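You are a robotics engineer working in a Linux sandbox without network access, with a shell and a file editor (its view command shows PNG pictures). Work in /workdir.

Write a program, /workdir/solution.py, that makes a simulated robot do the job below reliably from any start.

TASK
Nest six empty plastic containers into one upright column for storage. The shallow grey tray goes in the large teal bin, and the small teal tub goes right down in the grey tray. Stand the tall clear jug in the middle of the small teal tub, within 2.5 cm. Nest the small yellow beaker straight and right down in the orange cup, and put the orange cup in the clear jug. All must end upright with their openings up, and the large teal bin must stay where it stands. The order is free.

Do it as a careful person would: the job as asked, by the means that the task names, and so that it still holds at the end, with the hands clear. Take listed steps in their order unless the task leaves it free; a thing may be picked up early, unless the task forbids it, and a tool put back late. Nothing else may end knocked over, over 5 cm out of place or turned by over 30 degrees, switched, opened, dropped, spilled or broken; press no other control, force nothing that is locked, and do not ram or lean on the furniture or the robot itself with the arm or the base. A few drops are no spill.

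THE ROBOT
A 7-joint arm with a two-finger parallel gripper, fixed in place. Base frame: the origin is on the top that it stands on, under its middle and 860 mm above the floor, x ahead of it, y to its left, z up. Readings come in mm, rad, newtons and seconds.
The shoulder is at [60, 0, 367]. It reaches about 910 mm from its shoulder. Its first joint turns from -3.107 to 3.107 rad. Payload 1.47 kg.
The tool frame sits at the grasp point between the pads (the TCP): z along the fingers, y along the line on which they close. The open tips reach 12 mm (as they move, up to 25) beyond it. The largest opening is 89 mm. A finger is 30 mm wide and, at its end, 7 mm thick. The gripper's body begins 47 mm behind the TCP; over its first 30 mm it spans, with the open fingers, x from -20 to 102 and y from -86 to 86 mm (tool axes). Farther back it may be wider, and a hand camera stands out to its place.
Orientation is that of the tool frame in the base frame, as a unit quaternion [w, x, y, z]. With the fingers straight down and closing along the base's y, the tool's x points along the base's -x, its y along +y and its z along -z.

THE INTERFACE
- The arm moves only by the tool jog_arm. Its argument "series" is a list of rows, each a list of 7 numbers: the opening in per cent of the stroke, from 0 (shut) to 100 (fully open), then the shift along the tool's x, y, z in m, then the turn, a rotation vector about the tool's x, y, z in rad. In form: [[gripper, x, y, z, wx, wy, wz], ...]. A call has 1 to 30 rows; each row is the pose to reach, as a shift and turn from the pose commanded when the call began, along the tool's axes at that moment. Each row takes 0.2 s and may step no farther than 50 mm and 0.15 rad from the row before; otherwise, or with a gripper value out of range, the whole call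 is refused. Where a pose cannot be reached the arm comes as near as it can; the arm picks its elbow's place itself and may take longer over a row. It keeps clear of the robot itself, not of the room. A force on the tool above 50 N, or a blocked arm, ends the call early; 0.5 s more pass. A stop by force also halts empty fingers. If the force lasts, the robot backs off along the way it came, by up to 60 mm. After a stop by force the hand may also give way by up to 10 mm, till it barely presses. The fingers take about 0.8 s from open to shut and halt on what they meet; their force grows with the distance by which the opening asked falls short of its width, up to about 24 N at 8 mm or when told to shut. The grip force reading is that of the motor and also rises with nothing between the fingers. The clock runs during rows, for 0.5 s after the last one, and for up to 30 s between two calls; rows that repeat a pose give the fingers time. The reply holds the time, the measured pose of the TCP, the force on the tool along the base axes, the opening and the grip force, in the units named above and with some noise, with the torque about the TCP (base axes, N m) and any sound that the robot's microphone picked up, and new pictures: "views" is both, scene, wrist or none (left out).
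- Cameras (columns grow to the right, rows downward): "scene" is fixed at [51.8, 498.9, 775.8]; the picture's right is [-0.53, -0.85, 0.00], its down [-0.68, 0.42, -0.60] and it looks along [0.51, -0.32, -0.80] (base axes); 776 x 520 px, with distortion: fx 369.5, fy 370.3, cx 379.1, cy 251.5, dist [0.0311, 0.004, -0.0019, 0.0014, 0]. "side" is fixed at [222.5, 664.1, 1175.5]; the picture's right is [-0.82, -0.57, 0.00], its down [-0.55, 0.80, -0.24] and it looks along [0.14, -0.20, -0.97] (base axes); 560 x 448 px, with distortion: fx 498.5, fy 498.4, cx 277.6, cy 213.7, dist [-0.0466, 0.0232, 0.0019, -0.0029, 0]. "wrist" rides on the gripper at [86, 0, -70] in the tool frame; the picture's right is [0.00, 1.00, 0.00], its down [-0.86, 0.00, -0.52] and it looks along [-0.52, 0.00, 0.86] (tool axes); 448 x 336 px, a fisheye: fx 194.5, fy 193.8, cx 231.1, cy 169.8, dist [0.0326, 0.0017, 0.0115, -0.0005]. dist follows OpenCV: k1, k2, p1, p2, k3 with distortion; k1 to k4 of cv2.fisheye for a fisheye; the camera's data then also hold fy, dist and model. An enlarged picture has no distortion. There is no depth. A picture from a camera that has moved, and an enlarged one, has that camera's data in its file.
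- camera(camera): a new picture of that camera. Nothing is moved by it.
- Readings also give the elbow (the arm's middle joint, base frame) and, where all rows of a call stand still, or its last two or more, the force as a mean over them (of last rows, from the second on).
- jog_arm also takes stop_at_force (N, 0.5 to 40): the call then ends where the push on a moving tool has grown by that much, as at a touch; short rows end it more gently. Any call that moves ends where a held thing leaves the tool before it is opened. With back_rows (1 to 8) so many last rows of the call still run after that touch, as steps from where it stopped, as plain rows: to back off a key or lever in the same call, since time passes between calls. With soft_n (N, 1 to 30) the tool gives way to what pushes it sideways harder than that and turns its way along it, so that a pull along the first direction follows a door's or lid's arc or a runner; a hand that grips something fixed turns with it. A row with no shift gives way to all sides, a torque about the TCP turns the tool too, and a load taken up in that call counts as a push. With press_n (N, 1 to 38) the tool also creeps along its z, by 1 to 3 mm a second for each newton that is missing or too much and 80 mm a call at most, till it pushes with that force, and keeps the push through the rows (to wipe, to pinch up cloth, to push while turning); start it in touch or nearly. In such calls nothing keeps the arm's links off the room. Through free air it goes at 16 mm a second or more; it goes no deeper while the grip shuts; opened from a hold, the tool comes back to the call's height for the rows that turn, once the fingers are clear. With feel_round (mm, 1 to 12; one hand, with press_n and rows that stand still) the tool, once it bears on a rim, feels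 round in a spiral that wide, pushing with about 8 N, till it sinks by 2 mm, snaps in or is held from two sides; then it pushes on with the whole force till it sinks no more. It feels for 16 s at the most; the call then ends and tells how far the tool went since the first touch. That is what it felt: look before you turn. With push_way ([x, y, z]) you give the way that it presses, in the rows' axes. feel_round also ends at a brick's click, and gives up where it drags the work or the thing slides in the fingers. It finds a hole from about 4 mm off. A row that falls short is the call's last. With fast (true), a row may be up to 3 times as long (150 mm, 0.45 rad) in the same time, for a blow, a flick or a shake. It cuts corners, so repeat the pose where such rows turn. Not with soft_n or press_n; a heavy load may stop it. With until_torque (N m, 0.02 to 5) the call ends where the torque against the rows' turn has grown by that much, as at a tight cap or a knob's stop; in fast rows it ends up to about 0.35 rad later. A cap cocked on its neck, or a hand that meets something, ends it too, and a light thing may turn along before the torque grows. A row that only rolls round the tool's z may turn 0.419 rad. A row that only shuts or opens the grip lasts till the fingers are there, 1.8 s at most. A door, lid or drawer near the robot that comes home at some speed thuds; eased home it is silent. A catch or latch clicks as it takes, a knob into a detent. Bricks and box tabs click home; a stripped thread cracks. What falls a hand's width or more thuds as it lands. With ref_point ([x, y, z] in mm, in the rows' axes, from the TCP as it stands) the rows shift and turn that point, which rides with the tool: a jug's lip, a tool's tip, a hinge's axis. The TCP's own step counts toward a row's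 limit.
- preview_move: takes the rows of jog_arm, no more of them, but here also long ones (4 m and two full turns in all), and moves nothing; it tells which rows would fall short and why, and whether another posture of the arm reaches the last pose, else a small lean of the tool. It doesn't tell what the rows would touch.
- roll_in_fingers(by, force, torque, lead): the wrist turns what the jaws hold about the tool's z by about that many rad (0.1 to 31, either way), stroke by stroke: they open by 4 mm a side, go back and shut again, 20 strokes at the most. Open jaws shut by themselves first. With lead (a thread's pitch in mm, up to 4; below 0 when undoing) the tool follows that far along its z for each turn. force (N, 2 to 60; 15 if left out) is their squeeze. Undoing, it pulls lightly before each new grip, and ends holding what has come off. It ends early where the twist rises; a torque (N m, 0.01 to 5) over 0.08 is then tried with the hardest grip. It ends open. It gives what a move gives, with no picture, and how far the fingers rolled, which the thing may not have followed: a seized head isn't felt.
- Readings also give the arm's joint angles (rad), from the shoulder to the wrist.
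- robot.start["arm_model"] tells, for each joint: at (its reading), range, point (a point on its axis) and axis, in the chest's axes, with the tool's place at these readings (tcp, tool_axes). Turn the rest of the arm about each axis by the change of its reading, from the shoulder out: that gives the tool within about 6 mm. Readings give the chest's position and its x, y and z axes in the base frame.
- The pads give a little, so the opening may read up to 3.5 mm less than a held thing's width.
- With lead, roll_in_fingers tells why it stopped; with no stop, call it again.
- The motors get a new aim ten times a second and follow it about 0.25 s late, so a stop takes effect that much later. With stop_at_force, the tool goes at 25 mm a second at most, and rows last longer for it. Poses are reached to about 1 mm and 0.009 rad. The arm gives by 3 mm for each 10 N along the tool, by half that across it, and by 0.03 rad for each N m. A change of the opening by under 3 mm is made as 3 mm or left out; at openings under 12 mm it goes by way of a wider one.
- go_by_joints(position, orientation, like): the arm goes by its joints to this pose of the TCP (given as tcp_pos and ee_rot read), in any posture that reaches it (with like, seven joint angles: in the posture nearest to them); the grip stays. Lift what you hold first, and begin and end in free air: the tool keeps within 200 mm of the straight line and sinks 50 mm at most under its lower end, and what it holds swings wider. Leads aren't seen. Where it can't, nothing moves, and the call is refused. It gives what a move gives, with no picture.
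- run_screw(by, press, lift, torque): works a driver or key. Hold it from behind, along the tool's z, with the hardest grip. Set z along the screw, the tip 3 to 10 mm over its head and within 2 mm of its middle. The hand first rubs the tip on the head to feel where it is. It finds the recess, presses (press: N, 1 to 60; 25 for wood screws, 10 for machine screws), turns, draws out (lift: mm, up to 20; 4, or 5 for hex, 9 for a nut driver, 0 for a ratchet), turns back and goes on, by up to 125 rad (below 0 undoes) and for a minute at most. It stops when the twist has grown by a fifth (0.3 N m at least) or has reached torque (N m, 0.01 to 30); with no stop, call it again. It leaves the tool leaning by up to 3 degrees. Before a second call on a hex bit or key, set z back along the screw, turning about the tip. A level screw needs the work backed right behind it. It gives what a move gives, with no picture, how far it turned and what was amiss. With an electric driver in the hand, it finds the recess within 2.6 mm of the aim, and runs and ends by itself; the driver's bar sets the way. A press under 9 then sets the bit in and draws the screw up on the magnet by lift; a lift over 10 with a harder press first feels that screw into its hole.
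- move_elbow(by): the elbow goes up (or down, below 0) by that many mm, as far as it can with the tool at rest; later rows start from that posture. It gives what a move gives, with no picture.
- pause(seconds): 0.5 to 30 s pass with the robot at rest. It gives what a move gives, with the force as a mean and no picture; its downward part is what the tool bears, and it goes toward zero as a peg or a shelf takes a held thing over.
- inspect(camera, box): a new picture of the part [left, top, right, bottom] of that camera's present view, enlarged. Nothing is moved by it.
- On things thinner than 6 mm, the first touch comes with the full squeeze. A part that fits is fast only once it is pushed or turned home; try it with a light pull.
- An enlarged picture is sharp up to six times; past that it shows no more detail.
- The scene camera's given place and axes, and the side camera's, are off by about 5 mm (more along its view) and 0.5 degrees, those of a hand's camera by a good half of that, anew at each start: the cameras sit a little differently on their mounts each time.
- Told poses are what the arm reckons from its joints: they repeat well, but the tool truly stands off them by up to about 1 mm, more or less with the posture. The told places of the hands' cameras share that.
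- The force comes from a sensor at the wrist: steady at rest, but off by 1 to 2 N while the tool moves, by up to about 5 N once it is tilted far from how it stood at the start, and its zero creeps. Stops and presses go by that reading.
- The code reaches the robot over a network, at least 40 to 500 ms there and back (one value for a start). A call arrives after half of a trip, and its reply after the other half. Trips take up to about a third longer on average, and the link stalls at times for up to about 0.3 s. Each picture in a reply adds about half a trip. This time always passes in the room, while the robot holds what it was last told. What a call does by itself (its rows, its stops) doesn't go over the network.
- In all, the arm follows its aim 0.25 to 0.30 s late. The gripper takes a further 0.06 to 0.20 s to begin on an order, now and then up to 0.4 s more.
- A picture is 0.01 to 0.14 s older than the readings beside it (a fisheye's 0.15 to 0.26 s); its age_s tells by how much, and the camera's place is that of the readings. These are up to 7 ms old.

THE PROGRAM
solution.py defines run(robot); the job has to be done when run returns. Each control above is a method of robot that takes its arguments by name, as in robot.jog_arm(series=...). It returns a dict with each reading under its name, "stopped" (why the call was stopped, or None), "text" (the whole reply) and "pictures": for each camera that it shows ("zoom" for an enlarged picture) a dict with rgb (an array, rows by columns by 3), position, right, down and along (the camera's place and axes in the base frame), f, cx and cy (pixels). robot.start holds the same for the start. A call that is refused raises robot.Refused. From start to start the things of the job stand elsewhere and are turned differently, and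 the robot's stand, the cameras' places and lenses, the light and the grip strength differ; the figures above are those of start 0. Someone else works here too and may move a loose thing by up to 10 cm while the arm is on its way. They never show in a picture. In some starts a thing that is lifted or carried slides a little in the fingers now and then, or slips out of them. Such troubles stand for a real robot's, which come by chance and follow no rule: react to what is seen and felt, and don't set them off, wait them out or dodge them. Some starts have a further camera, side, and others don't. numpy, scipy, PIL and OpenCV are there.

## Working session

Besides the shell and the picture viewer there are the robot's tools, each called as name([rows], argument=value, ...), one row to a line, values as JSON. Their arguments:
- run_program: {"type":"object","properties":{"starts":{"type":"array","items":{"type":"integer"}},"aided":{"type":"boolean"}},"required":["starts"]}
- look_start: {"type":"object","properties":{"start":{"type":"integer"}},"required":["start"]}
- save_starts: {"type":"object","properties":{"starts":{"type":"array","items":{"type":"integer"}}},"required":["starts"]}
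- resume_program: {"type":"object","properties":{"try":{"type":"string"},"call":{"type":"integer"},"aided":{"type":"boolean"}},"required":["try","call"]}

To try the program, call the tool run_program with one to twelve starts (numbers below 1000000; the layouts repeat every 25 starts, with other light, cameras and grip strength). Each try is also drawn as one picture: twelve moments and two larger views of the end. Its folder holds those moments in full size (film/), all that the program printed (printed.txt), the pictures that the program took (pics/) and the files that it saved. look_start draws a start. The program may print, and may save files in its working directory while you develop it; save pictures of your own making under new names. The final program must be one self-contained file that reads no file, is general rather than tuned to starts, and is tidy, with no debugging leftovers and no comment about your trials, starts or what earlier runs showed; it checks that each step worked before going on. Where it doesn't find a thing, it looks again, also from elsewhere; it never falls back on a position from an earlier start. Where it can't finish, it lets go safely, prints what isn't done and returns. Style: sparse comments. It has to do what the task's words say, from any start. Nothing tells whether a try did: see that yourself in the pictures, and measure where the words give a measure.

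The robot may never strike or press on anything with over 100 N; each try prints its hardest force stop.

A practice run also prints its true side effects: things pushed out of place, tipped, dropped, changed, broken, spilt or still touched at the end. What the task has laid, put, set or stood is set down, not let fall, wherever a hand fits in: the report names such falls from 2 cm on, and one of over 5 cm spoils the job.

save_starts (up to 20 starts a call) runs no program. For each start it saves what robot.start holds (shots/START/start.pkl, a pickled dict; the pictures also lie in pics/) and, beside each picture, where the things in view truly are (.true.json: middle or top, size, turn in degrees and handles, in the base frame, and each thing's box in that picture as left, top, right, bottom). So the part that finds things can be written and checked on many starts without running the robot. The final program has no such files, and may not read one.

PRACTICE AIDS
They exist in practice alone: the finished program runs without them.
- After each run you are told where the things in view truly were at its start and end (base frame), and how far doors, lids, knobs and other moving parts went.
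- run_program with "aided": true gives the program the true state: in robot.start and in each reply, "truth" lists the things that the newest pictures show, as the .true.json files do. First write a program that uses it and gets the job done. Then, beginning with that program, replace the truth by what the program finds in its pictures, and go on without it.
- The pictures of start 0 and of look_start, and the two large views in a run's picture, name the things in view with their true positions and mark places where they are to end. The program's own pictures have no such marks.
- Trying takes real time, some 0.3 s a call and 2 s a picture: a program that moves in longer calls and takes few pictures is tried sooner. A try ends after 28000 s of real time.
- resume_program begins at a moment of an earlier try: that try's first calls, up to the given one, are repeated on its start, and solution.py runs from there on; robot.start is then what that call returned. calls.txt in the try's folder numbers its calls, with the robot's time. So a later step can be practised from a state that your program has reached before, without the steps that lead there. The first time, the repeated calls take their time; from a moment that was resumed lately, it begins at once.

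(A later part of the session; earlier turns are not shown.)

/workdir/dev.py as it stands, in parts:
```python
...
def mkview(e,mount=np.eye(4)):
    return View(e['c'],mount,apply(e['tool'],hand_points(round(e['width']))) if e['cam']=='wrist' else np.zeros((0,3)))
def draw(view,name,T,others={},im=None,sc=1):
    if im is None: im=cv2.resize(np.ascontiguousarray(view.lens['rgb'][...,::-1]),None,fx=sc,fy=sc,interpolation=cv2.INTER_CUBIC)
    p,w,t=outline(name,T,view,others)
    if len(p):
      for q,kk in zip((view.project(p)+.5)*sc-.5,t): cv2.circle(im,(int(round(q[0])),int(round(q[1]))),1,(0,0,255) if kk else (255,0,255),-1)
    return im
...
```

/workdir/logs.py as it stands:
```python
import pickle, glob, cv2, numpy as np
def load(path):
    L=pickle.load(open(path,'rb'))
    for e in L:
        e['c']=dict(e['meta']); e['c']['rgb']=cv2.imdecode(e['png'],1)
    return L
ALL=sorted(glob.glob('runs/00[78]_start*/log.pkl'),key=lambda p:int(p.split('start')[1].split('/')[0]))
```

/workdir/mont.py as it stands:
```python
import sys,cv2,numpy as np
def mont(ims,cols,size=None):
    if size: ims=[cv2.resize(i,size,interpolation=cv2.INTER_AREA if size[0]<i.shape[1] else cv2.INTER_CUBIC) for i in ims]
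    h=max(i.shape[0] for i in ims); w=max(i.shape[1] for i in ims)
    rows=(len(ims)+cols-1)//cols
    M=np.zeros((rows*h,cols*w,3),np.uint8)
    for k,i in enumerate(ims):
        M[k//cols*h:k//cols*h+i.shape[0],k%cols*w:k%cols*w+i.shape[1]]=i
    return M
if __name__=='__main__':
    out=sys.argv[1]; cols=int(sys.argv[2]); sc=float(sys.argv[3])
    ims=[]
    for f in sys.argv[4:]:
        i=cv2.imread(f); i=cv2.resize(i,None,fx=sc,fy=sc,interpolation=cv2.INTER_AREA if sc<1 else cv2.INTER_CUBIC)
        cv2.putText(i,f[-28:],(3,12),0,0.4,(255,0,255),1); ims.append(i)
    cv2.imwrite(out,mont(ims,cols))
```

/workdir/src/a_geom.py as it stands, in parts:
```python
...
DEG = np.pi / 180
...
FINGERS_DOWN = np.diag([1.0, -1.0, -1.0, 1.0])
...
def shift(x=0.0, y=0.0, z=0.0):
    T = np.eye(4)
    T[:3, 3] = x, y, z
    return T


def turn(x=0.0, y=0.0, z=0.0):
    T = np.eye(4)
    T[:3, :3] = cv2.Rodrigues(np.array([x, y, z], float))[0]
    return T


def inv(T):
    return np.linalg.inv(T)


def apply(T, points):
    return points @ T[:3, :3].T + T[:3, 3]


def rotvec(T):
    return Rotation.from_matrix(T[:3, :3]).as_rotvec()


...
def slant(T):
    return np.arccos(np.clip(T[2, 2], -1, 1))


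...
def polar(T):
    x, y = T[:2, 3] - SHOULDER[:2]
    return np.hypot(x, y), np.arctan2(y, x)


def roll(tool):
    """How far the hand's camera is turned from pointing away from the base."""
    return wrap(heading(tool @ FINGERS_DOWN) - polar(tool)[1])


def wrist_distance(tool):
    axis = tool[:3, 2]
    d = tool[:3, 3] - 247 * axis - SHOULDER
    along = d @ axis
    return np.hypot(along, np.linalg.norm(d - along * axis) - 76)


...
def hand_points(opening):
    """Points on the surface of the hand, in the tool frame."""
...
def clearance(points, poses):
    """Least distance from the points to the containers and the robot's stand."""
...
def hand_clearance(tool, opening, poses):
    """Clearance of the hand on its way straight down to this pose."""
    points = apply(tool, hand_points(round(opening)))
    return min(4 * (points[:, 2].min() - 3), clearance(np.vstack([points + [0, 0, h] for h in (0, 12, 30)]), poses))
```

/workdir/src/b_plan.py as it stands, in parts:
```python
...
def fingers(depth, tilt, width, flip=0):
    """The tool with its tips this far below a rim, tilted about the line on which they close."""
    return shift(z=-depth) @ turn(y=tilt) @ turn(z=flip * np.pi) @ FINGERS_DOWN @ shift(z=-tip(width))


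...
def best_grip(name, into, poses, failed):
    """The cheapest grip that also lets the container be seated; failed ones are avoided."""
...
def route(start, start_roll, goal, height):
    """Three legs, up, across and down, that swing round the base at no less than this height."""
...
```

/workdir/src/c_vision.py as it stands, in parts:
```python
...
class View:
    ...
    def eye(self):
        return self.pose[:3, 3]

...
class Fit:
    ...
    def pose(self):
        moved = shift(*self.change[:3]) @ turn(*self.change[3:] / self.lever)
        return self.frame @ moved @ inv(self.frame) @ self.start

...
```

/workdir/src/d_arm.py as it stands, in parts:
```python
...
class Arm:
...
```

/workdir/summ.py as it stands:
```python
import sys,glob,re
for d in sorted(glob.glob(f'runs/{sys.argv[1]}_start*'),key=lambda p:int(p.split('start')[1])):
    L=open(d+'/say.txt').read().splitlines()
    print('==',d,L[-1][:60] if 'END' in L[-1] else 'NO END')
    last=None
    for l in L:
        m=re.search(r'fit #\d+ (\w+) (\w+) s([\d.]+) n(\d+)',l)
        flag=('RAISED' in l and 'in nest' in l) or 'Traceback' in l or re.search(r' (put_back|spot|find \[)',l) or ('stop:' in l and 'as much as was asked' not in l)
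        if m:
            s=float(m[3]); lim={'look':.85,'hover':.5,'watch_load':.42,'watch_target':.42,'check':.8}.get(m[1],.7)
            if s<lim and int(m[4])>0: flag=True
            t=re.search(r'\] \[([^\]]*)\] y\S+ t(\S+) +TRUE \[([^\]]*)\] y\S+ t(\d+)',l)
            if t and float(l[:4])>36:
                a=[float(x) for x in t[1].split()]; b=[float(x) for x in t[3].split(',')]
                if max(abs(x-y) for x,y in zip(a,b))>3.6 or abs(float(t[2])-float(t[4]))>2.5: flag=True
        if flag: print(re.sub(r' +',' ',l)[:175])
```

```bash
cd /workdir; python3 summ.py 011 | grep -v "look cup s0.9" | cut -c1-170
```

```text
== runs/011_start25  293 END cpu 14 [] {'bin': '[3.904e+02 6.733e+02 3.000e-01] 
 65 fit #16 watch_load beaker s0.40 n109 [-1.1 -0.1 0.7 0.2 0.3 -0. ] [238.3 126.7 59.8] y30 t0.7 TRUE [240.0, 127.0, 60.0] y-84 t0
 97 fit #21 hover tub s0.33 n105 [-10.7 -1.4 -0. -0. -0. 0.1] [476.6 421.4 41.2] y45 t0.0 TRUE [481.0, 424.0, 30.0] y-135 t0
 143 fit #26 look tray s0.48 n396 [-9.6 8.6 7.1 -0. -0. 0. ] [650.6 563.2 39. ] y119 t0.0 TRUE [652.0, 571.0, 20.0] y119 t0
 143 fit #26 look tray s0.54 n396 [-9.8 9.7 8.1 -2.6 0.5 -0.3] [650.2 562.7 40. ] y119 t1.3 TRUE [652.0, 571.0, 20.0] y119 t0
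 143 find ['tray']
 178 fit #34 watch_load tray s0.74 n209 [-0.4 0.5 1.4 -0.5 -5.9 -0.3] [378.2 655. 90.3] y45 t3.2 TRUE [379.0, 655.0, 90.0] y45 t6
 206 fit #38 look tub s0.52 n390 [ -3.9 -1.6 -15.2 -0. 0. 0.2] [481.5 426. 26. ] y45 t0.0 TRUE [481.0, 424.0, 30.0] y-135 t0
 270 fit #46 watch_load jug s0.31 n153 [-1.7 -0.1 1.7 -2.4 0.4 -0.1] [317.1 335.9 100.7] y-120 t2.7 TRUE [315.0, 339.0, 102.0] y-121 t2
 276 fit #47 watch_load jug s0.33 n156 [-0.4 0.6 2.7 -0.6 0.2 -0. ] [382.8 656.6 156. ] y-61 t0.9 TRUE [378.0, 656.0, 159.0] y-62 t1
== runs/011_start26  267 END cpu 12 [] {'bin': '[6.999e+02 1.989e+02 4.000e-01] 
== runs/011_start27  268 END cpu 14 [] {'bin': '[ 3.522e+02  6.359e+02 -1.000e-0
== runs/011_start28  287 END cpu 13 [] {'bin': '[7.967e+02 2.007e+02 5.000e-01] 
 205 fit #33 hover bin s0.21 n96 [-4.1 1.9 -0. 0. 0. -3.3] [792.5 202.3 30.4] y3 t0.0 TRUE [797.0, 201.0, 30.0] y-176 t0
== runs/011_start29  412 END cpu 21 [] {'bin': '[ 4.162e+02  6.584e+02 -3.000e-0
 157 fit #29 watch_load tray s0.24 n202 [ 1.1 -0.4 -3.1 0.9 -3.1 0.2] [399.8 644.2 95.8] y44 t1.4 TRUE [401.0, 644.0, 97.0] y-136 t2
 157 fit #29 watch_load tray s0.14 n211 [ 3.4 -0.1 -0.3 0.5 -8.9 -0. ] [399.1 645.5 92.1] y44 t4.1 TRUE [401.0, 644.0, 97.0] y-136 t2
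 157 put_back tray
 171 RAISED in nest Trouble('the tray sits badly in the fingers')
 215 fit #38 watch_load tray s0.21 n202 [ 0.4 -0.3 -1.2 0.2 2. 0.2] [399.5 643.6 94.9] y44 t1.0 TRUE [401.0, 643.0, 96.0] y-136 t2
 215 fit #38 watch_load tray s0.21 n225 [ 6.2 0.2 2.6 0.4 -13.7 0.3] [397.7 646.1 87.2] y44 t6.5 TRUE [401.0, 643.0, 96.0] y-136 t2
 215 put_back tray
 229 RAISED in nest Trouble('the tray sits badly in the fingers')
 275 fit #47 watch_load tray s0.35 n159 [ 0.4 0.1 -2.6 1. 0.6 -0.3] [400.1 644.7 96.2] y44 t0.6 TRUE [401.0, 644.0, 95.0] y-136 t1
 305 fit #52 hover bin s0.20 n168 [ 7.1 -0.3 0. 0. 0. -0.3] [421.4 663.6 29.8] y44 t0.0 TRUE [416.0, 658.0, 30.0] y44 t0
 354 fit #59 watch_load jug s0.30 n157 [-2.2 0.2 1.7 -1. -0.5 -0.1] [320.4 341.8 99.2] y-120 t1.4 TRUE [319.0, 344.0, 100.0] y102 t0
 354 fit #59 watch_load jug s0.30 n157 [-2.2 0.2 1.7 -1. -0.5 -0.1] [320.4 341.8 99.2] y-120 t1.4 TRUE [319.0, 344.0, 100.0] y102 t0
 354 put_back jug
 364 RAISED in nest Trouble('the jug sits badly in the fingers')
 390 fit #65 watch_load jug s0.31 n160 [-2.3 0.2 1.5 -1. -0.3 -0.1] [318. 340.1 99.3] y-120 t1.3 TRUE [316.0, 343.0, 100.0] y100 t0
 395 fit #66 watch_load jug s0.32 n157 [-0. 0.6 1. -0.1 0.3 -0. ] [409.5 649.8 156.6] y-62 t0.2 TRUE [406.0, 650.0, 159.0] y158 t1
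== runs/011_start30  237 END cpu 14 [] {'bin': '[4.647e+02 6.981e+02 2.000e-01] 
== runs/011_start32  237 END cpu 12 [] {'bin': '[ 6.392e+02 -3.552e+02  6.000e-0
== runs/011_start33  272 END cpu 14 [] {'bin': '[4.326e+02 6.518e+02 4.000e-01] 
 144 fit #27 hover tub s0.26 n199 [ 7.2 -5.2 -0. -0. -0. 2.6] [488.3 428.2 31.8] y47 t0.0 TRUE [481.0, 424.0, 30.0] y-135 t0
 189 fit #33 hover bin s0.32 n81 [-7.4 -0.3 -0. 0. 0. 0.9] [428.3 645.8 30.4] y53 t0.0 TRUE [431.0, 651.0, 30.0] y-128 t0
== runs/011_start34  325 END cpu 16 [] {'bin': '[7.516e+02 1.996e+02 7.000e-01] 
 21 fit #5 look tray s0.20 n396 [7.2 7.2 4.5 0. 0. 4.7] [386.1 514.5 24.5] y90 t0.0 TRUE [915.0, -47.0, 20.0] y-54 t0
 21 fit #5 look tray s0.21 n396 [11.2 7.3 2.1 -2.3 12.6 2.1] [386.4 516.3 22.2] y89 t6.0 TRUE [915.0, -47.0, 20.0] y-54 t0
 40 fit #10 look beaker s0.97 n150 [ 0.4 3.1 5.7 0. 0. -0. ] [279.4 -23.9 40.7] y-0 t0.0 TRUE [274.0, -26.0, 35.0] y5 t0
 158 fit #28 hover tray s0.04 n330 [ 2.9 -0. 0.2 -0. 0. -3.1] [914.9 -45.5 20.9] y124 t0.0 TRUE [841.0, -36.0, 20.0] y-55 t0
 158 RAISED in nest Trouble('the tray has been moved')
 169 fit #30 look tray s0.01 n396 [-1. -0.3 0.8 -0. 0. -1.9] [917.4 -48.5 21.4] y125 t0.0 TRUE [841.0, -36.0, 20.0] y-55 t0
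 169 fit #30 look tray s0.01 n396 [-1.3 0.1 2. -3.2 -0.3 -2. ] [917.6 -48.6 22.7] y125 t1.5 TRUE [841.0, -36.0, 20.0] y-55 t0
 169 find ['tray']
 217 fit #42 watch_load tray s0.74 n227 [ 0.1 -0.1 -1.6 0.1 0.9 0.2] [730.1 199.3 95.9] y180 t0.4 TRUE [730.0, 198.0, 97.0] y0 t3
== runs/011_start35  316 END cpu 16 [] {'bin': '[8.129e+02 1.896e+02 4.000e-01] 
 57 fit #15 hover beaker s0.04 n176 [0. 0. 0. 0. 0. 0.] [219. -74. 34.5] y-0 t0.0 TRUE [302.0, -56.0, 35.0] y91 t0
 57 RAISED in nest Trouble('the beaker has been moved')
 80 fit #21 look beaker s0.04 n150 [0. 0. 0. 0. 0. 0.] [219. -73.9 34.5] y-0 t0.0 TRUE [302.0, -56.0, 35.0] y91 t0
 80 find ['beaker']
== runs/011_start38  238 END cpu 12 [] {'bin': '[7.002e+02 2.023e+02 4.000e-01] 
 18 fit #5 look tray s0.81 n396 [-0.2 -1.1 7.7 -0. 0. 0.3] [912.7 -54.9 27.7] y48 t0.0 TRUE [914.0, -57.0, 20.0] y-132 t0
 18 fit #5 look tray s0.80 n396 [ 0.1 -1.1 7.9 0.1 1.1 0.1] [912.7 -54.8 27.9] y48 t0.5 TRUE [914.0, -57.0, 20.0] y-132 t0
 85 fit #21 hover jug s0.39 n140 [-1.8 6.2 -0. -0. -0. -0. ] [428.5 51.2 75. ] y-0 t0.0 TRUE [429.0, 45.0, 75.0] y87 t0
 126 fit #26 look tray s0.83 n396 [ 1.1 -3. -6.2 -0. 0. 0. ] [915.6 -56.1 21.6] y48 t0.0 TRUE [914.0, -57.0, 20.0] y-132 t0
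 126 fit #26 look tray s0.83 n396 [ 1.4 -3. -6. -0.1 0.9 -0.1] [915.7 -56. 21.7] y48 t0.4 TRUE [914.0, -57.0, 20.0] y-132 t0
 218 fit #40 watch_load jug s0.34 n163 [ 0.5 0.8 0.8 -0.3 0.7 0. ] [430.4 45. 99.1] y-165 t0.6 TRUE [428.0, 46.0, 100.0] y87 t0
 223 fit #41 watch_load jug s0.36 n166 [-0.5 0.8 1. -0.3 0.1 0. ] [700.8 205.1 158.4] y-150 t0.6 TRUE [698.0, 207.0, 160.0] y102 t0
== runs/011_start39  176 END cpu 10 [('beaker', 'cup'), ('cup', 'jug'), ('tray',
 53 fit #15 hover beaker s0.05 n173 [ 0.5 6.4 0. -0. 0. 0. ] [269.9 44.5 35. ] y0 t0.0 TRUE [220.0, 14.0, 35.0] y-172 t0
 53 RAISED in nest Trouble('the beaker has been moved')
 75 fit #21 look beaker s0.04 n150 [ 5. 0.8 3.2 -0. 0. -0. ] [274.4 39. 38.2] y-0 t0.0 TRUE [220.0, 14.0, 35.0] y-172 t0
 75 find ['beaker']
 94 RAISED in nest Trouble('the arm fell short')
 121 RAISED in nest Trouble('the arm fell short')
 148 RAISED in nest Trouble('the arm fell short')
 176 RAISED in nest Trouble('the arm fell short')
```

```bash
cd /workdir && sed -n 13,60p runs/011_start39/say.txt | cut -c1-170
```

```text
  43 nest beaker cup
  47   fit #13 look cup s0.98 n174 [ 2.4 -0.5 -0.7 -0.   0.   0. ] [ 410.8 -122.1   39.7] y0 t0.0  TRUE [412.0, -122.0, 40.0] y-177 t0
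  49   fit #14 look beaker s0.97 n150 [-0.8  2.1 -0.3  0.  -0.   0. ] [269.4  38.1  34.9] y0 t0.0  TRUE [271.0, 39.0, 35.0] y-172 t0
  49 hover beaker cup
  53   fit #15 hover beaker s0.05 n173 [ 0.5  6.4  0.  -0.   0.   0. ] [269.9  44.5  35. ] y0 t0.0  TRUE [220.0, 14.0, 35.0] y-172 t0
  53   RAISED in hover Trouble('the beaker has been moved')
  53   RAISED in nest Trouble('the beaker has been moved')
  59   fit #16 look bin s0.95 n396 [-0.6  1.9 -0.7  0.   0.   0.7] [699.4 200.6  28.7] y-0 t0.0  TRUE [700.0, 200.0, 30.0] y180 t0
  63   fit #17 look tray s0.90 n396 [ 1.3 -1.2 -0.9  0.   0.  -0. ] [904.  -60.1  18.2] y132 t0.0  TRUE [905.0, -61.0, 20.0] y-48 t0
  66   fit #18 look tub s0.99 n390 [ 1.2 -0.2 -0.8  0.   0.  -0.2] [571.2 -86.4  29.7] y93 t0.0  TRUE [572.0, -86.0, 30.0] y-87 t0
  69   fit #19 look jug s0.99 n276 [-0.6  2.4 -0.2  0.   0.  -0. ] [419.   60.   74.8] y-0 t0.0  TRUE [420.0, 60.0, 75.0] y180 t0
  72   fit #20 look cup s0.98 n174 [ 0.3  0.3  0.2 -0.   0.   0. ] [ 411.1 -121.8   39.9] y0 t0.0  TRUE [412.0, -122.0, 40.0] y-177 t0
  75   fit #21 look beaker s0.04 n150 [ 5.   0.8  3.2 -0.   0.  -0. ] [274.4  39.   38.2] y-0 t0.0  TRUE [220.0, 14.0, 35.0] y-172 t0
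  75 find ['beaker']
  86   fit #26 look beaker s0.97 n150 [-5.9 -4.  -0.1  0.   0.   0. ] [219.1  14.   34.9] y0 t0.0  TRUE [220.0, 14.0, 35.0] y-172 t0
  86 nest beaker cup
  89   fit #27 look cup s0.98 n174 [ 0.2 -0.2  0.4 -0.   0.   0. ] [ 411.2 -121.9   40.3] y0 t0.0  TRUE [412.0, -122.0, 40.0] y-177 t0
  92   fit #28 look beaker s0.87 n158 [-0.1 -0.2  0.2  0.   0.  -0. ] [219.   13.8  35.1] y-0 t0.0  TRUE [220.0, 14.0, 35.0] y-172 t0
  92 hover beaker cup
  94   RAISED in hover Trouble('the arm fell short')
  94   RAISED in nest Trouble('the arm fell short')
  98   fit #29 look bin s0.97 n396 [ 0.3  0.5  0.4  0.  -0.  -0.1] [699.7 201.2  29.1] y-0 t0.0  TRUE [700.0, 200.0, 30.0] y180 t0
 102   fit #30 look tray s0.89 n396 [-0.  -0.4  0.5  0.   0.   0. ] [904.3 -59.9  18.7] y132 t0.0  TRUE [905.0, -61.0, 20.0] y-48 t0
 105   fit #31 look tub s0.99 n390 [ 0.7  0.1  0.   0.   0.  -0.1] [571.  -85.7  29.7] y92 t0.0  TRUE [572.0, -86.0, 30.0] y-87 t0
 108   fit #32 look jug s0.99 n276 [ 0.5 -0.3  0.1  0.   0.  -0. ] [419.5  59.7  74.9] y-0 t0.0  TRUE [420.0, 60.0, 75.0] y180 t0
 110   fit #33 look cup s0.98 n174 [ 0.  -0.  -0.3 -0.   0.  -0. ] [ 411.3 -122.    40. ] y-0 t0.0  TRUE [412.0, -122.0, 40.0] y-177 t0
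 113   fit #34 look beaker s0.88 n157 [ 0.1 -0.   0.2  0.   0.   0. ] [219.1  13.8  35.3] y0 t0.0  TRUE [220.0, 14.0, 35.0] y-172 t0
 113 nest beaker cup
 116   fit #35 look cup s0.98 n174 [ 0.1 -0.   0.1  0.   0.  -0. ] [ 411.4 -122.    40.1] y-0 t0.0  TRUE [412.0, -122.0, 40.0] y-177 t0
 119   fit #36 look beaker s0.87 n157 [ 0.1  0.1 -0.   0.   0.  -0. ] [219.2  13.9  35.3] y-0 t0.0  TRUE [220.0, 14.0, 35.0] y-172 t0
 119 hover beaker cup
 121   RAISED in hover Trouble('the arm fell short')
 121   RAISED in nest Trouble('the arm fell short')
 126   fit #37 look bin s0.96 n396 [-0.4 -0.2 -0.1  0.   0.  -0. ] [699.4 200.9  29. ] y-0 t0.0  TRUE [700.0, 200.0, 30.0] y180 t0
 129   fit #38 look tray s0.91 n396 [-1.   0.7 -0.2  0.   0.  -0.1] [904.5 -61.   18.5] y132 t0.0  TRUE [905.0, -61.0, 20.0] y-48 t0
 132   fit #39 look tub s0.99 n390 [0.  0.  0.1 0.  0.  0. ] [571.  -85.7  29.7] y93 t0.0  TRUE [572.0, -86.0, 30.0] y-87 t0
 135   fit #40 look jug s0.99 n276 [ 0.1  0.2 -0.3  0.   0.  -0. ] [419.6  60.   74.6] y-0 t0.0  TRUE [420.0, 60.0, 75.0] y180 t0
 138   fit #41 look cup s0.98 n174 [-0.1  0.2 -0.1 -0.   0.   0. ] [ 411.3 -121.8   40. ] y0 t0.0  TRUE [412.0, -122.0, 40.0] y-177 t0
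 140   fit #42 look beaker s0.86 n158 [-0.7 -0.2 -0.3  0.   0.  -0. ] [218.5  13.7  35. ] y-0 t0.0  TRUE [220.0, 14.0, 35.0] y-172 t0
 140 nest beaker cup
 143   fit #43 look cup s0.98 n174 [ 0.1 -0.1 -0.2 -0.   0.  -0. ] [ 411.4 -121.9   39.8] y-0 t0.0  TRUE [412.0, -122.0, 40.0] y-177 t0
 146   fit #44 look beaker s0.87 n157 [ 0.5  0.4  0.3  0.   0.  -0. ] [219.   14.1  35.3] y-0 t0.0  TRUE [220.0, 14.0, 35.0] y-172 t0
 146 hover beaker cup
 148   RAISED in hover Trouble('the arm fell short')
 148   RAISED in nest Trouble('the arm fell short')
 153   fit #45 look bin s0.97 n396 [ 0.1  0.3 -0.1  0.   0.   0. ] [699.5 201.2  28.9] y-0 t0.0  TRUE [700.0, 200.0, 30.0] y180 t0
 156   fit #46 look tray s0.90 n396 [-0.3  1.   0.2  0.   0.  -0.1] [903.9 -61.9  18.7] y132 t0.0  TRUE [905.0, -61.0, 20.0] y-48 t0
 160   fit #47 look tub s0.99 n390 [-0.1 -0.1 -0.2  0.   0.  -0. ] [571.1 -85.7  29.6] y92 t0.0  TRUE [572.0, -86.0, 30.0] y-87 t0
```

```bash
cd /workdir && cat > t_v.py <<'E'
import sys
from dev import *
# usage: t_v.py run idx:name ...   draws outlines (load or pose) on logged pictures
L=load(f'runs/{sys.argv[1]}/log.pkl'); ims=[]
for a in sys.argv[2:]:
    if '/' in a: r,a=a.split('/'); L=load(f'runs/{r}/log.pkl')
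    i,n=a.split(':'); e=L[int(i)]; v=mkview(e,e['mount'] if e['cam']=='wrist' else np.eye(4))
    sc=640/v.rgb.shape[1]
    if n=='-': im=cv2.resize(np.ascontiguousarray(v.lens['rgb'][...,::-1]),None,fx=sc,fy=sc,interpolation=cv2.INTER_CUBIC)
    else:
        T=e['tool']@e['load'][n] if n in e['load'] else e['poses'][n]
        im=draw(v,n,T,{k:P for k,P in e['poses'].items() if k!=n},sc=sc)
    cv2.putText(im,a+' '+e['tag'],(3,14),0,0.5,(0,255,0),1); ims.append(im)
cv2.imwrite('v/a.png',mont(ims,2))
E
python3 t_v.py 011_start29 29:tray 29:- 59:jug 59:- 011_start25/26:tray 26:-; sed -n 30,75p runs/011_start25/say.txt | cut -c1-160
```

```text
  88   fit #18 check beaker s0.95 n75 [ 0.1 -0.  -1.3 -0.   0.   0. ] [384.1 226.6  37.3] y0 t0.0  TRUE [384.0, 227.0, 39.0] y-110 t0
  88 nest cup jug
  90   fit #19 look jug s0.99 n276 [ -0.4  -5.9 -10.8  -0.   -0.   -0. ] [315.8 339.1  75. ] y-0 t0.0  TRUE [315.0, 339.0, 75.0] y-121 t0
  94   fit #20 look cup s0.98 n174 [-0.1  0.2  0.1 -0.   0.   0. ] [384.  226.8  39.6] y0 t0.0  TRUE [384.0, 227.0, 40.0] y-19 t0
  94 hover cup jug
  97   fit #21 hover cup s0.84 n136 [-1.2  0.2 -0.2  0.   0.  -0. ] [382.8 227.   39.4] y-0 t0.0  TRUE [384.0, 227.0, 40.0] y-19 t0
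  97   fit #21 hover tub s0.33 n105 [-10.7  -1.4  -0.   -0.   -0.    0.1] [476.6 421.4  41.2] y45 t0.0  TRUE [481.0, 424.0, 30.0] y-135 t0
  97   -> grip cost 0.0 roll -1 slant 3/3 wd 319 hold [  0. -29.  90.]
  97 pick cup
 110   fit #22 watch_load cup s0.89 n118 [-1.1 -0.3 -0.4 -0.3  0.5  0. ] [382.3 226.2  64.4] y30 t1.1  TRUE [383.0, 226.0, 65.0] y-18 t0
 110   -> (13.2, [-0.3, -0.5, -0.8])
 110 line_up cup jug
 115   fit #23 watch_load cup s0.87 n116 [-0.3  0.2 -0.4 -0.1 -0.  -0. ] [313.6 341.3 208.7] y45 t10.1  TRUE [314.0, 342.0, 209.0] y-3 t10
 115   fit #23 watch_target jug s0.97 n171 [-0.9  0.1 -0.   0.   0.  -0. ] [314.9 339.2  74.9] y-0 t0.0  TRUE [315.0, 339.0, 75.0] y-121 t0
 118   -> goal [327.3 328.9 118.5] wd 355
 124    stop: stopped in row 7: the force on the tool changed by as much as was asked; the commanded pos [327.9, 329.1, 115.2] [-0.9, -0.5, 0.9] 13.2 
 127 release cup
 128   -> ('[317.7 337.6  22.2] y45 t10.0', [326.9, 329.4, 115.5], [-0.8, -0.1, 1.6])
 135   fit #24 look jug s0.98 n276 [ 0.7  0.1  0.3 -0.  -0.   0. ] [315.6 339.3  75.2] y0 t0.0  TRUE [315.0, 339.0, 75.0] y-121 t0
 135   fit #24 check cup s0.98 n174 [  1.6 -10.5  -1.9   0.    0.    0. ] [322.  336.2  42.3] y45 t0.0  TRUE [322.0, 336.0, 44.0] y1 t0
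 135 nest tray bin
 139   fit #25 look bin s0.87 n396 [ -2.1  -4.1 -11.2   0.   -0.   -0.1] [390.4 673.3  30.3] y45 t0.0  TRUE [389.0, 672.0, 30.0] y-135 t0
 143   fit #26 look tray s0.48 n396 [-9.6  8.6  7.1 -0.  -0.   0. ] [650.6 563.2  39. ] y119 t0.0  TRUE [652.0, 571.0, 20.0] y119 t0
 143   fit #26 look tray s0.54 n396 [-9.8  9.7  8.1 -2.6  0.5 -0.3] [650.2 562.7  40. ] y119 t1.3  TRUE [652.0, 571.0, 20.0] y119 t0
 143 find ['tray']
 156   fit #31 look tray s0.98 n396 [ 1.4  0.1  0.7 -0.   0.  -1.6] [653.2 571.2  20.7] y119 t0.0  TRUE [652.0, 571.0, 20.0] y119 t0
 156 hover tray bin
 162   fit #32 hover tray s0.78 n337 [ 0.6  0.7 -0.6 -0.  -0.  -0.2] [652.3 571.4  20. ] y119 t0.0  TRUE [652.0, 571.0, 20.0] y119 t0
 162   -> grip cost 7.5 roll -10 slant 15/14 wd 628 hold [-94.  51.  37.]
 162 pick tray
 171   fit #33 watch_load tray s0.91 n174 [-0.4 -0.   0.3 -0.9  0.8  0.3] [651.6 571.5  51.9] y119 t4.4  TRUE [651.0, 572.0, 52.0] y119 t4
 171   -> (2.8, [-0.2, -0.4, -1.8])
 171 line_up tray bin
 178   fit #34 watch_load tray s0.74 n209 [-0.4  0.5  1.4 -0.5 -5.9 -0.3] [378.2 655.   90.3] y45 t3.2  TRUE [379.0, 655.0, 90.0] y45 t6
 178   fit #34 watch_target bin s0.81 n81 [-1.5 -1.4  0.  -0.  -0.  -0.3] [390.3 671.3  30.3] y45 t0.0  TRUE [389.0, 672.0, 30.0] y-135 t0
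 180   fit #35 watch_load tray s0.78 n210 [-0.2  0.1 -0.1 -0.1  0.3 -0.3] [380.  654.6  94.6] y45 t0.1  TRUE [382.0, 654.0, 94.0] y45 t2
 180   fit #35 watch_target bin s0.75 n86 [-1.4 -2.   0.   0.  -0.  -0.3] [390.8 670.8  30.3] y45 t0.0  TRUE [389.0, 672.0, 30.0] y-135 t0
 183   -> goal [278.4 624.3  43.6] wd 621
 186    stop: stopped in row 5: the force on the tool changed by as much as was asked; the commanded pos [278.4, 624.3, 46.9] [-0.1, -0.5, -0.9] 2.8 
 188 release tray
 190   -> ('[379.7 654.2   7.6] y45 t0.1', [278.1, 624.5, 47.0], [-0.2, -0.5, 0.0])
 199   fit #36 look tray s0.97 n396 [ 1.6 -0.7  1.3 -0.  -0.  -0.4] [381.3 654.9  25.6] y45 t0.0  TRUE [381.0, 654.0, 24.0] y45 t0
 199 nest tub tray
 202   fit #37 look tray s0.98 n396 [-0.1 -0.2 -0.  -0.   0.  -0. ] [381.4 654.7  25.6] y45 t0.0  TRUE [381.0, 654.0, 24.0] y45 t0
 206   fit #38 look tub s0.52 n390 [ -3.9  -1.6 -15.2  -0.    0.    0.2] [481.5 426.   26. ] y45 t0.0  TRUE [481.0, 424.0, 30.0] y-135 t0
 206   fit #38 look tub s0.98 n390 [ -5.2  -2.7 -10.6  -1.1  -0.6   0. ] [481.7 424.3  30.6] y45 t0.7  TRUE [481.0, 424.0, 30.0] y-135 t0
```

View /workdir/v/a.png

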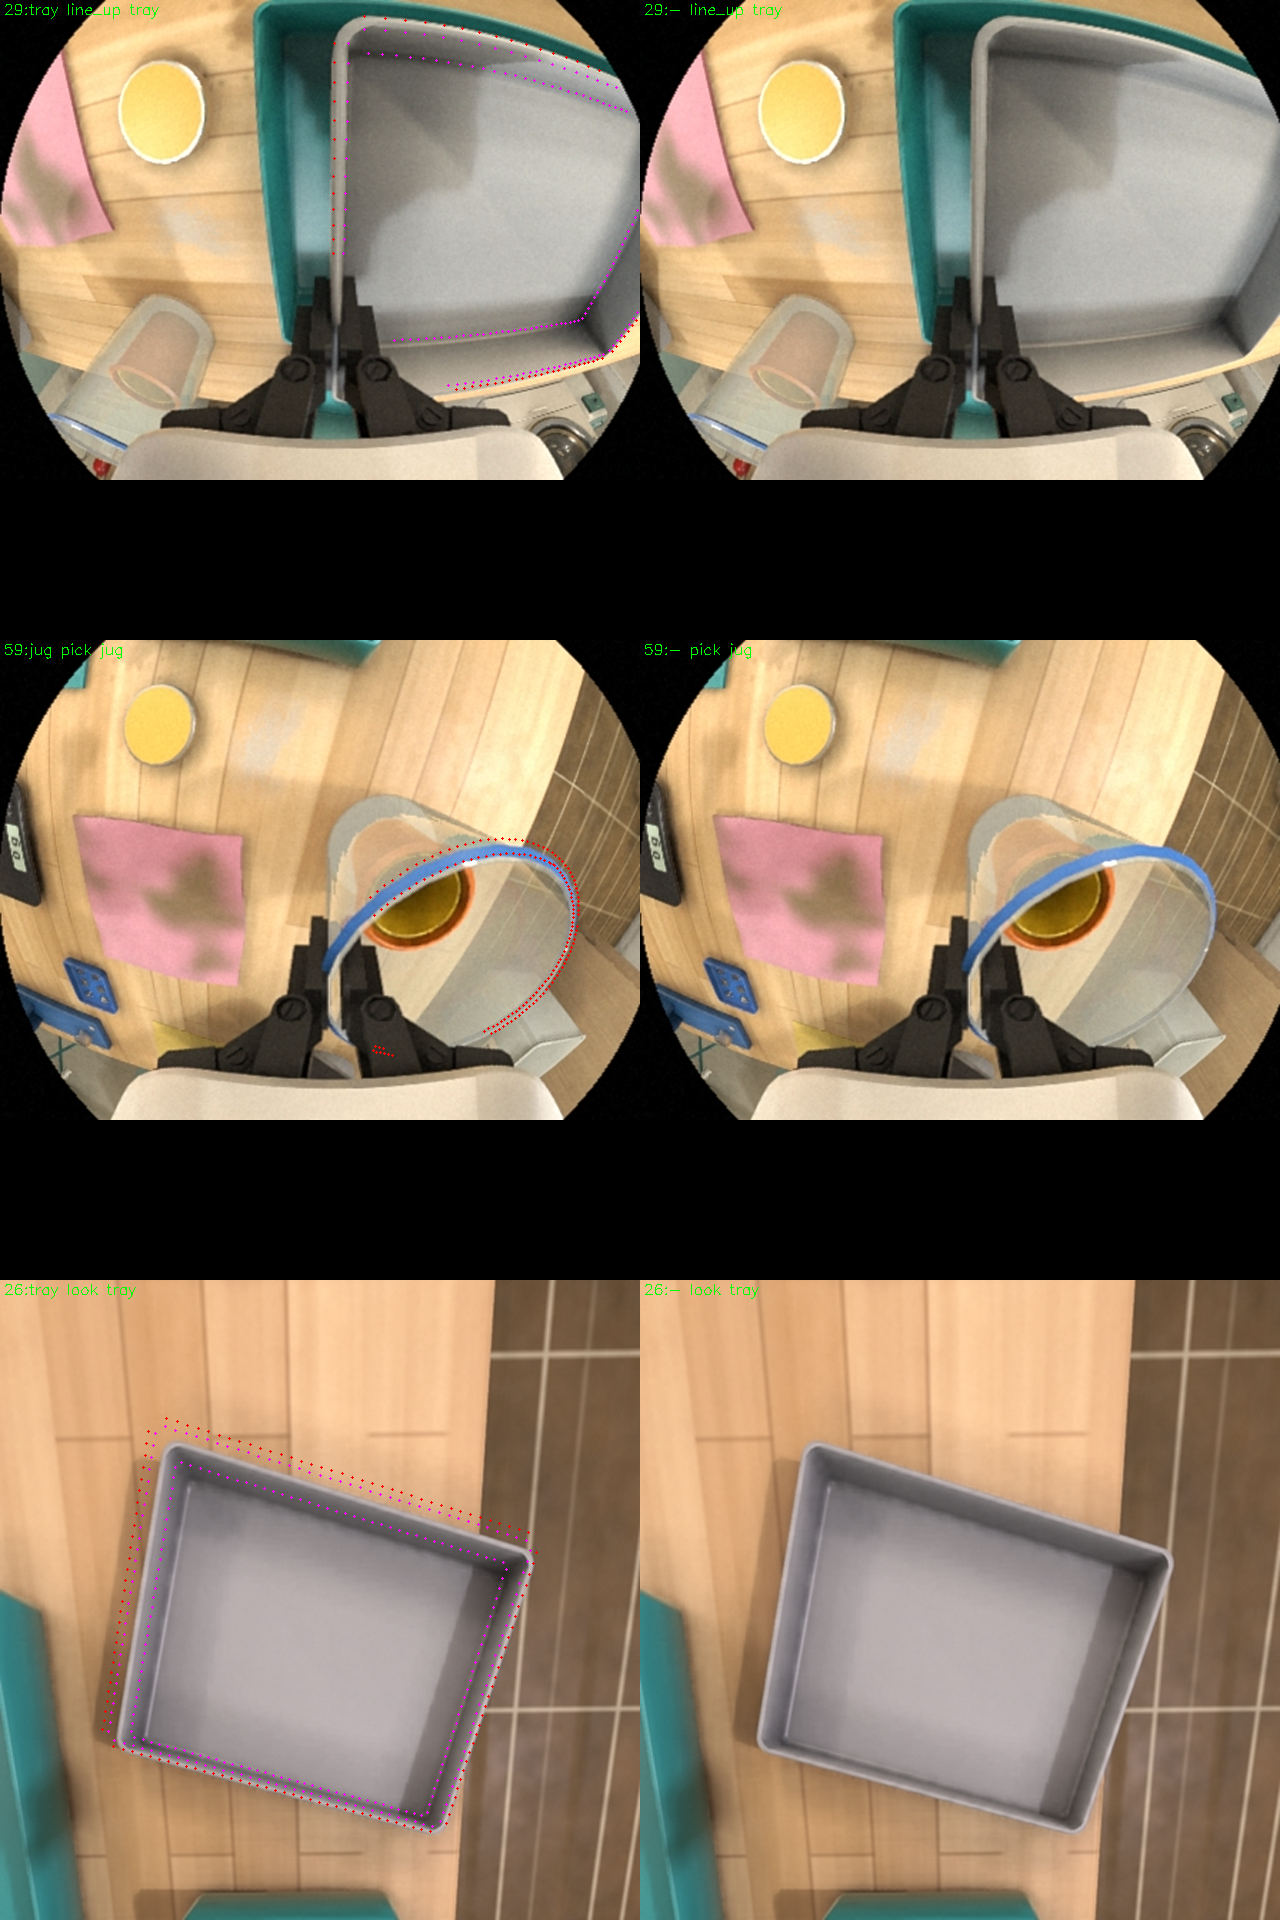

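```bash
cd /workdir && cat > t_g.py <<'E'
from dev import *
L=load('runs/011_start39/log.pkl'); poses=L[29]['poses']
print(L[29]['tool'].round(2))
g=best_grip('beaker','cup',poses,[])
print(g.cost,g.tool.round(2),roll(g.tool)/DEG,wrist_distance(g.tool),wrist_distance(shift(z=32)@g.tool),slant(g.tool@FINGERS_DOWN)/DEG,hand_clearance(g.tool,78,{n:T for n,T in poses.items() if n!='beaker'}))
E
python3 t_g.py; sed -n 55,64p runs/011_start39/calls.txt; python3 - <<'E'
import pickle
s=pickle.load(open('/workdir/shots/0/start.pkl','rb'))
import json
m=s['arm_model']
print(m.keys() if isinstance(m,dict) else type(m)); print(m)
E
```

```text
[[ 9.400e-01  3.000e-01  1.700e-01  6.142e+02]
 [ 2.900e-01 -9.500e-01  5.000e-02  1.744e+02]
 [ 1.700e-01  0.000e+00 -9.800e-01  4.441e+02]
 [ 0.000e+00  0.000e+00  0.000e+00  1.000e+00]]
3.4113085746522804 [[  0.97  -0.    -0.24 224.06]
 [  0.    -1.     0.    13.81]
 [ -0.24  -0.    -0.97  80.3 ]
 [  0.     0.     0.     1.  ]] -4.812565930236034 153.21222843441888 150.54003451752686 14.003105518459849 13.14779877181827
55 91.8 s inspect
56 94.0 s jog_arm
57 98.5 s jog_arm
58 98.6 s inspect
59 102.0 s jog_arm
60 102.1 s inspect
61 105.2 s jog_arm
62 105.4 s inspect
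63 108.0 s jog_arm
64 108.1 s inspect
dict_keys(['at', 'range', 'point', 'axis', 'slides', 'tcp', 'tool_axes'])
{'at': [1.03009, -0.81996, -0.40055, 2.27172, -0.28972, 1.64427, -2.41519], 'range': [[-3.05433, 3.05433], [-2.02458, 2.05949], [-3.05433, 3.05433], [-0.05236, 3.15905], [-3.05433, 3.05433], [-1.65806, 3.10669], [-3.05433, 3.05433]], 'point': [[60.0, 0.0, 0.0], [60.0, 0.0, 0.0], [-50.3, -183.7, 199.9], [-15.7, -165.9, 235.3], [250.1, 40.8, 334.9], [250.1, 40.8, 334.9], [307.0, 91.3, 237.9]], 'axis': [[0.0, 0.0, 1.0], [-0.8574, 0.5147, 0.0], [-0.3763, -0.6268, 0.6823], [-0.6526, 0.7021, 0.2851], [0.7453, 0.6625, 0.0745], [-0.6644, 0.7474, 0.0002], [0.0006, 0.0008, -1.0]], 'slides': [False, False, False, False, False, False, False], 'tcp': [307.1, 91.5, 88.1], 'tool_axes': [[-1.0, -0.0002, -0.0006], [-0.0002, 1.0, 0.0008], [0.0006, 0.0008, -1.0]]}
```

```bash
cd /workdir && cat src/a_geom.py src/b_plan.py src/c_vision.py src/d_arm.py > solution.py && cat >> solution.py <<'E'

def preview(robot, arm, way):
    back = inv(arm.aim)
    rows = [[80, *((back @ T)[:3, 3] / 1000), *rotvec(back @ T)] for T in way]
    return robot.preview_move(series=np.array(rows).tolist())

def run(robot):
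    arm = Arm(robot)
    f = open('say.txt', 'w')
    print(arm.pose.round(2), robot.start['joint angles'], file=f)
    first = True
    for (x, y) in ((219, 14), (190, -30), (113, -180), (200, 150), (240, 0)):
        for tilt in (0, 8, 14, 18, 21, 28, 35):
            for rolled in (0, 0.6):
                T = shift(x, y, 0)
                az = polar(T)[1]
                tool = T @ turn(z=az + rolled) @ shift(z=70) @ fingers(10, tilt * DEG, 58)
                legs = route(arm.aim, arm.roll, shift(z=32) @ tool, 200)
                way = [P for leg in legs for P in leg[::3] + leg[-1:]][-28:] + [tool]
                o = preview(robot, arm, way)
                if first: print(o['text'], file=f); first = False
                pts = apply(tool, hand_points(78))
                print(x, y, 'tilt', tilt, 'roll', rolled, 'wd %.0f/%.0f' % (wrist_distance(shift(z=32) @ tool), wrist_distance(tool)), 'gap %.0f' % clearance(pts, {}), 'n', len(way), str(o.get('would fall short'))[-230:], file=f)
E
```

```text
(no output)
```

resume_program(try="runs/011_start39", call=55)

```text
start 39: the program ran to its end; ended at 101 s after 70 calls; force stops 0; side effects: none; picture: runs/012_start39/film.png
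truly, at the start (base frame, mm): lotion tray middle [905.0, -61.0, 20.0], turned -48.0 degrees; room caddy middle [700.0, 200.0, 30.0], turned 180.0 degrees; capsule tub middle [572.0, -86.0, 30.0], turned -87.0 degrees; litre jug middle [420.0, 60.0, 75.0], turned 180.0 degrees; small beaker middle [271.0, 39.0, 35.0], turned -172.0 degrees; measuring cup middle [412.0, -122.0, 40.0], turned -177.0 degrees
truly, at the end (base frame, mm): lotion tray middle [905.0, -61.0, 20.0], turned -48.0 degrees; room caddy middle [700.0, 200.0, 30.0], turned 180.0 degrees; capsule tub middle [572.0, -86.0, 30.0], turned -87.0 degrees; litre jug middle [420.0, 60.0, 75.0], turned 180.0 degrees; small beaker middle [220.0, 14.0, 35.0], turned -172.0 degrees; measuring cup middle [412.0, -122.0, 40.0], turned -177.0 degrees; face cloth middle [288.0, 227.0, 3.0], its own corners [[381.0, 337.0, 3.0], [184.0, 322.0, 3.0], [198.0, 124.0, 3.0], [395.0, 139.0, 3.0]], 100% lying open; duster middle [-52.0, 188.0, 1.0], its own corners [[48.0, 267.0, 1.0], [-127.0, 289.0, 1.0], [-150.0, 112.0, 1.0], [26.0, 91.0, 1.0]], 100% lying open; snap stud middle [129.0, 354.0, 7.0], turned 3.0 degrees; snap stud middle [99.0, 353.0, 7.0], turned 2.0 degrees; snap stud middle [72.0, 353.0, 7.0], turned 4.0 degrees; open wax tin middle [480.0, 230.0, 7.0], turned 180.0 degrees; stud tray middle [100.0, 370.0, 8.0], turned 0.0 degrees; snap stud middle [129.0, 386.0, 7.0], turned 3.0 degrees; snap stud middle [102.0, 385.0, 7.0], turned 0.0 degrees; snap stud middle [72.0, 386.0, 7.0], turned 1.0 degrees
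truly, parts that move: table scale tare button slides from 0 (shut) to 2 (open) mm: -0 at the start, -0 to -0 on the way, -0 at the end
```

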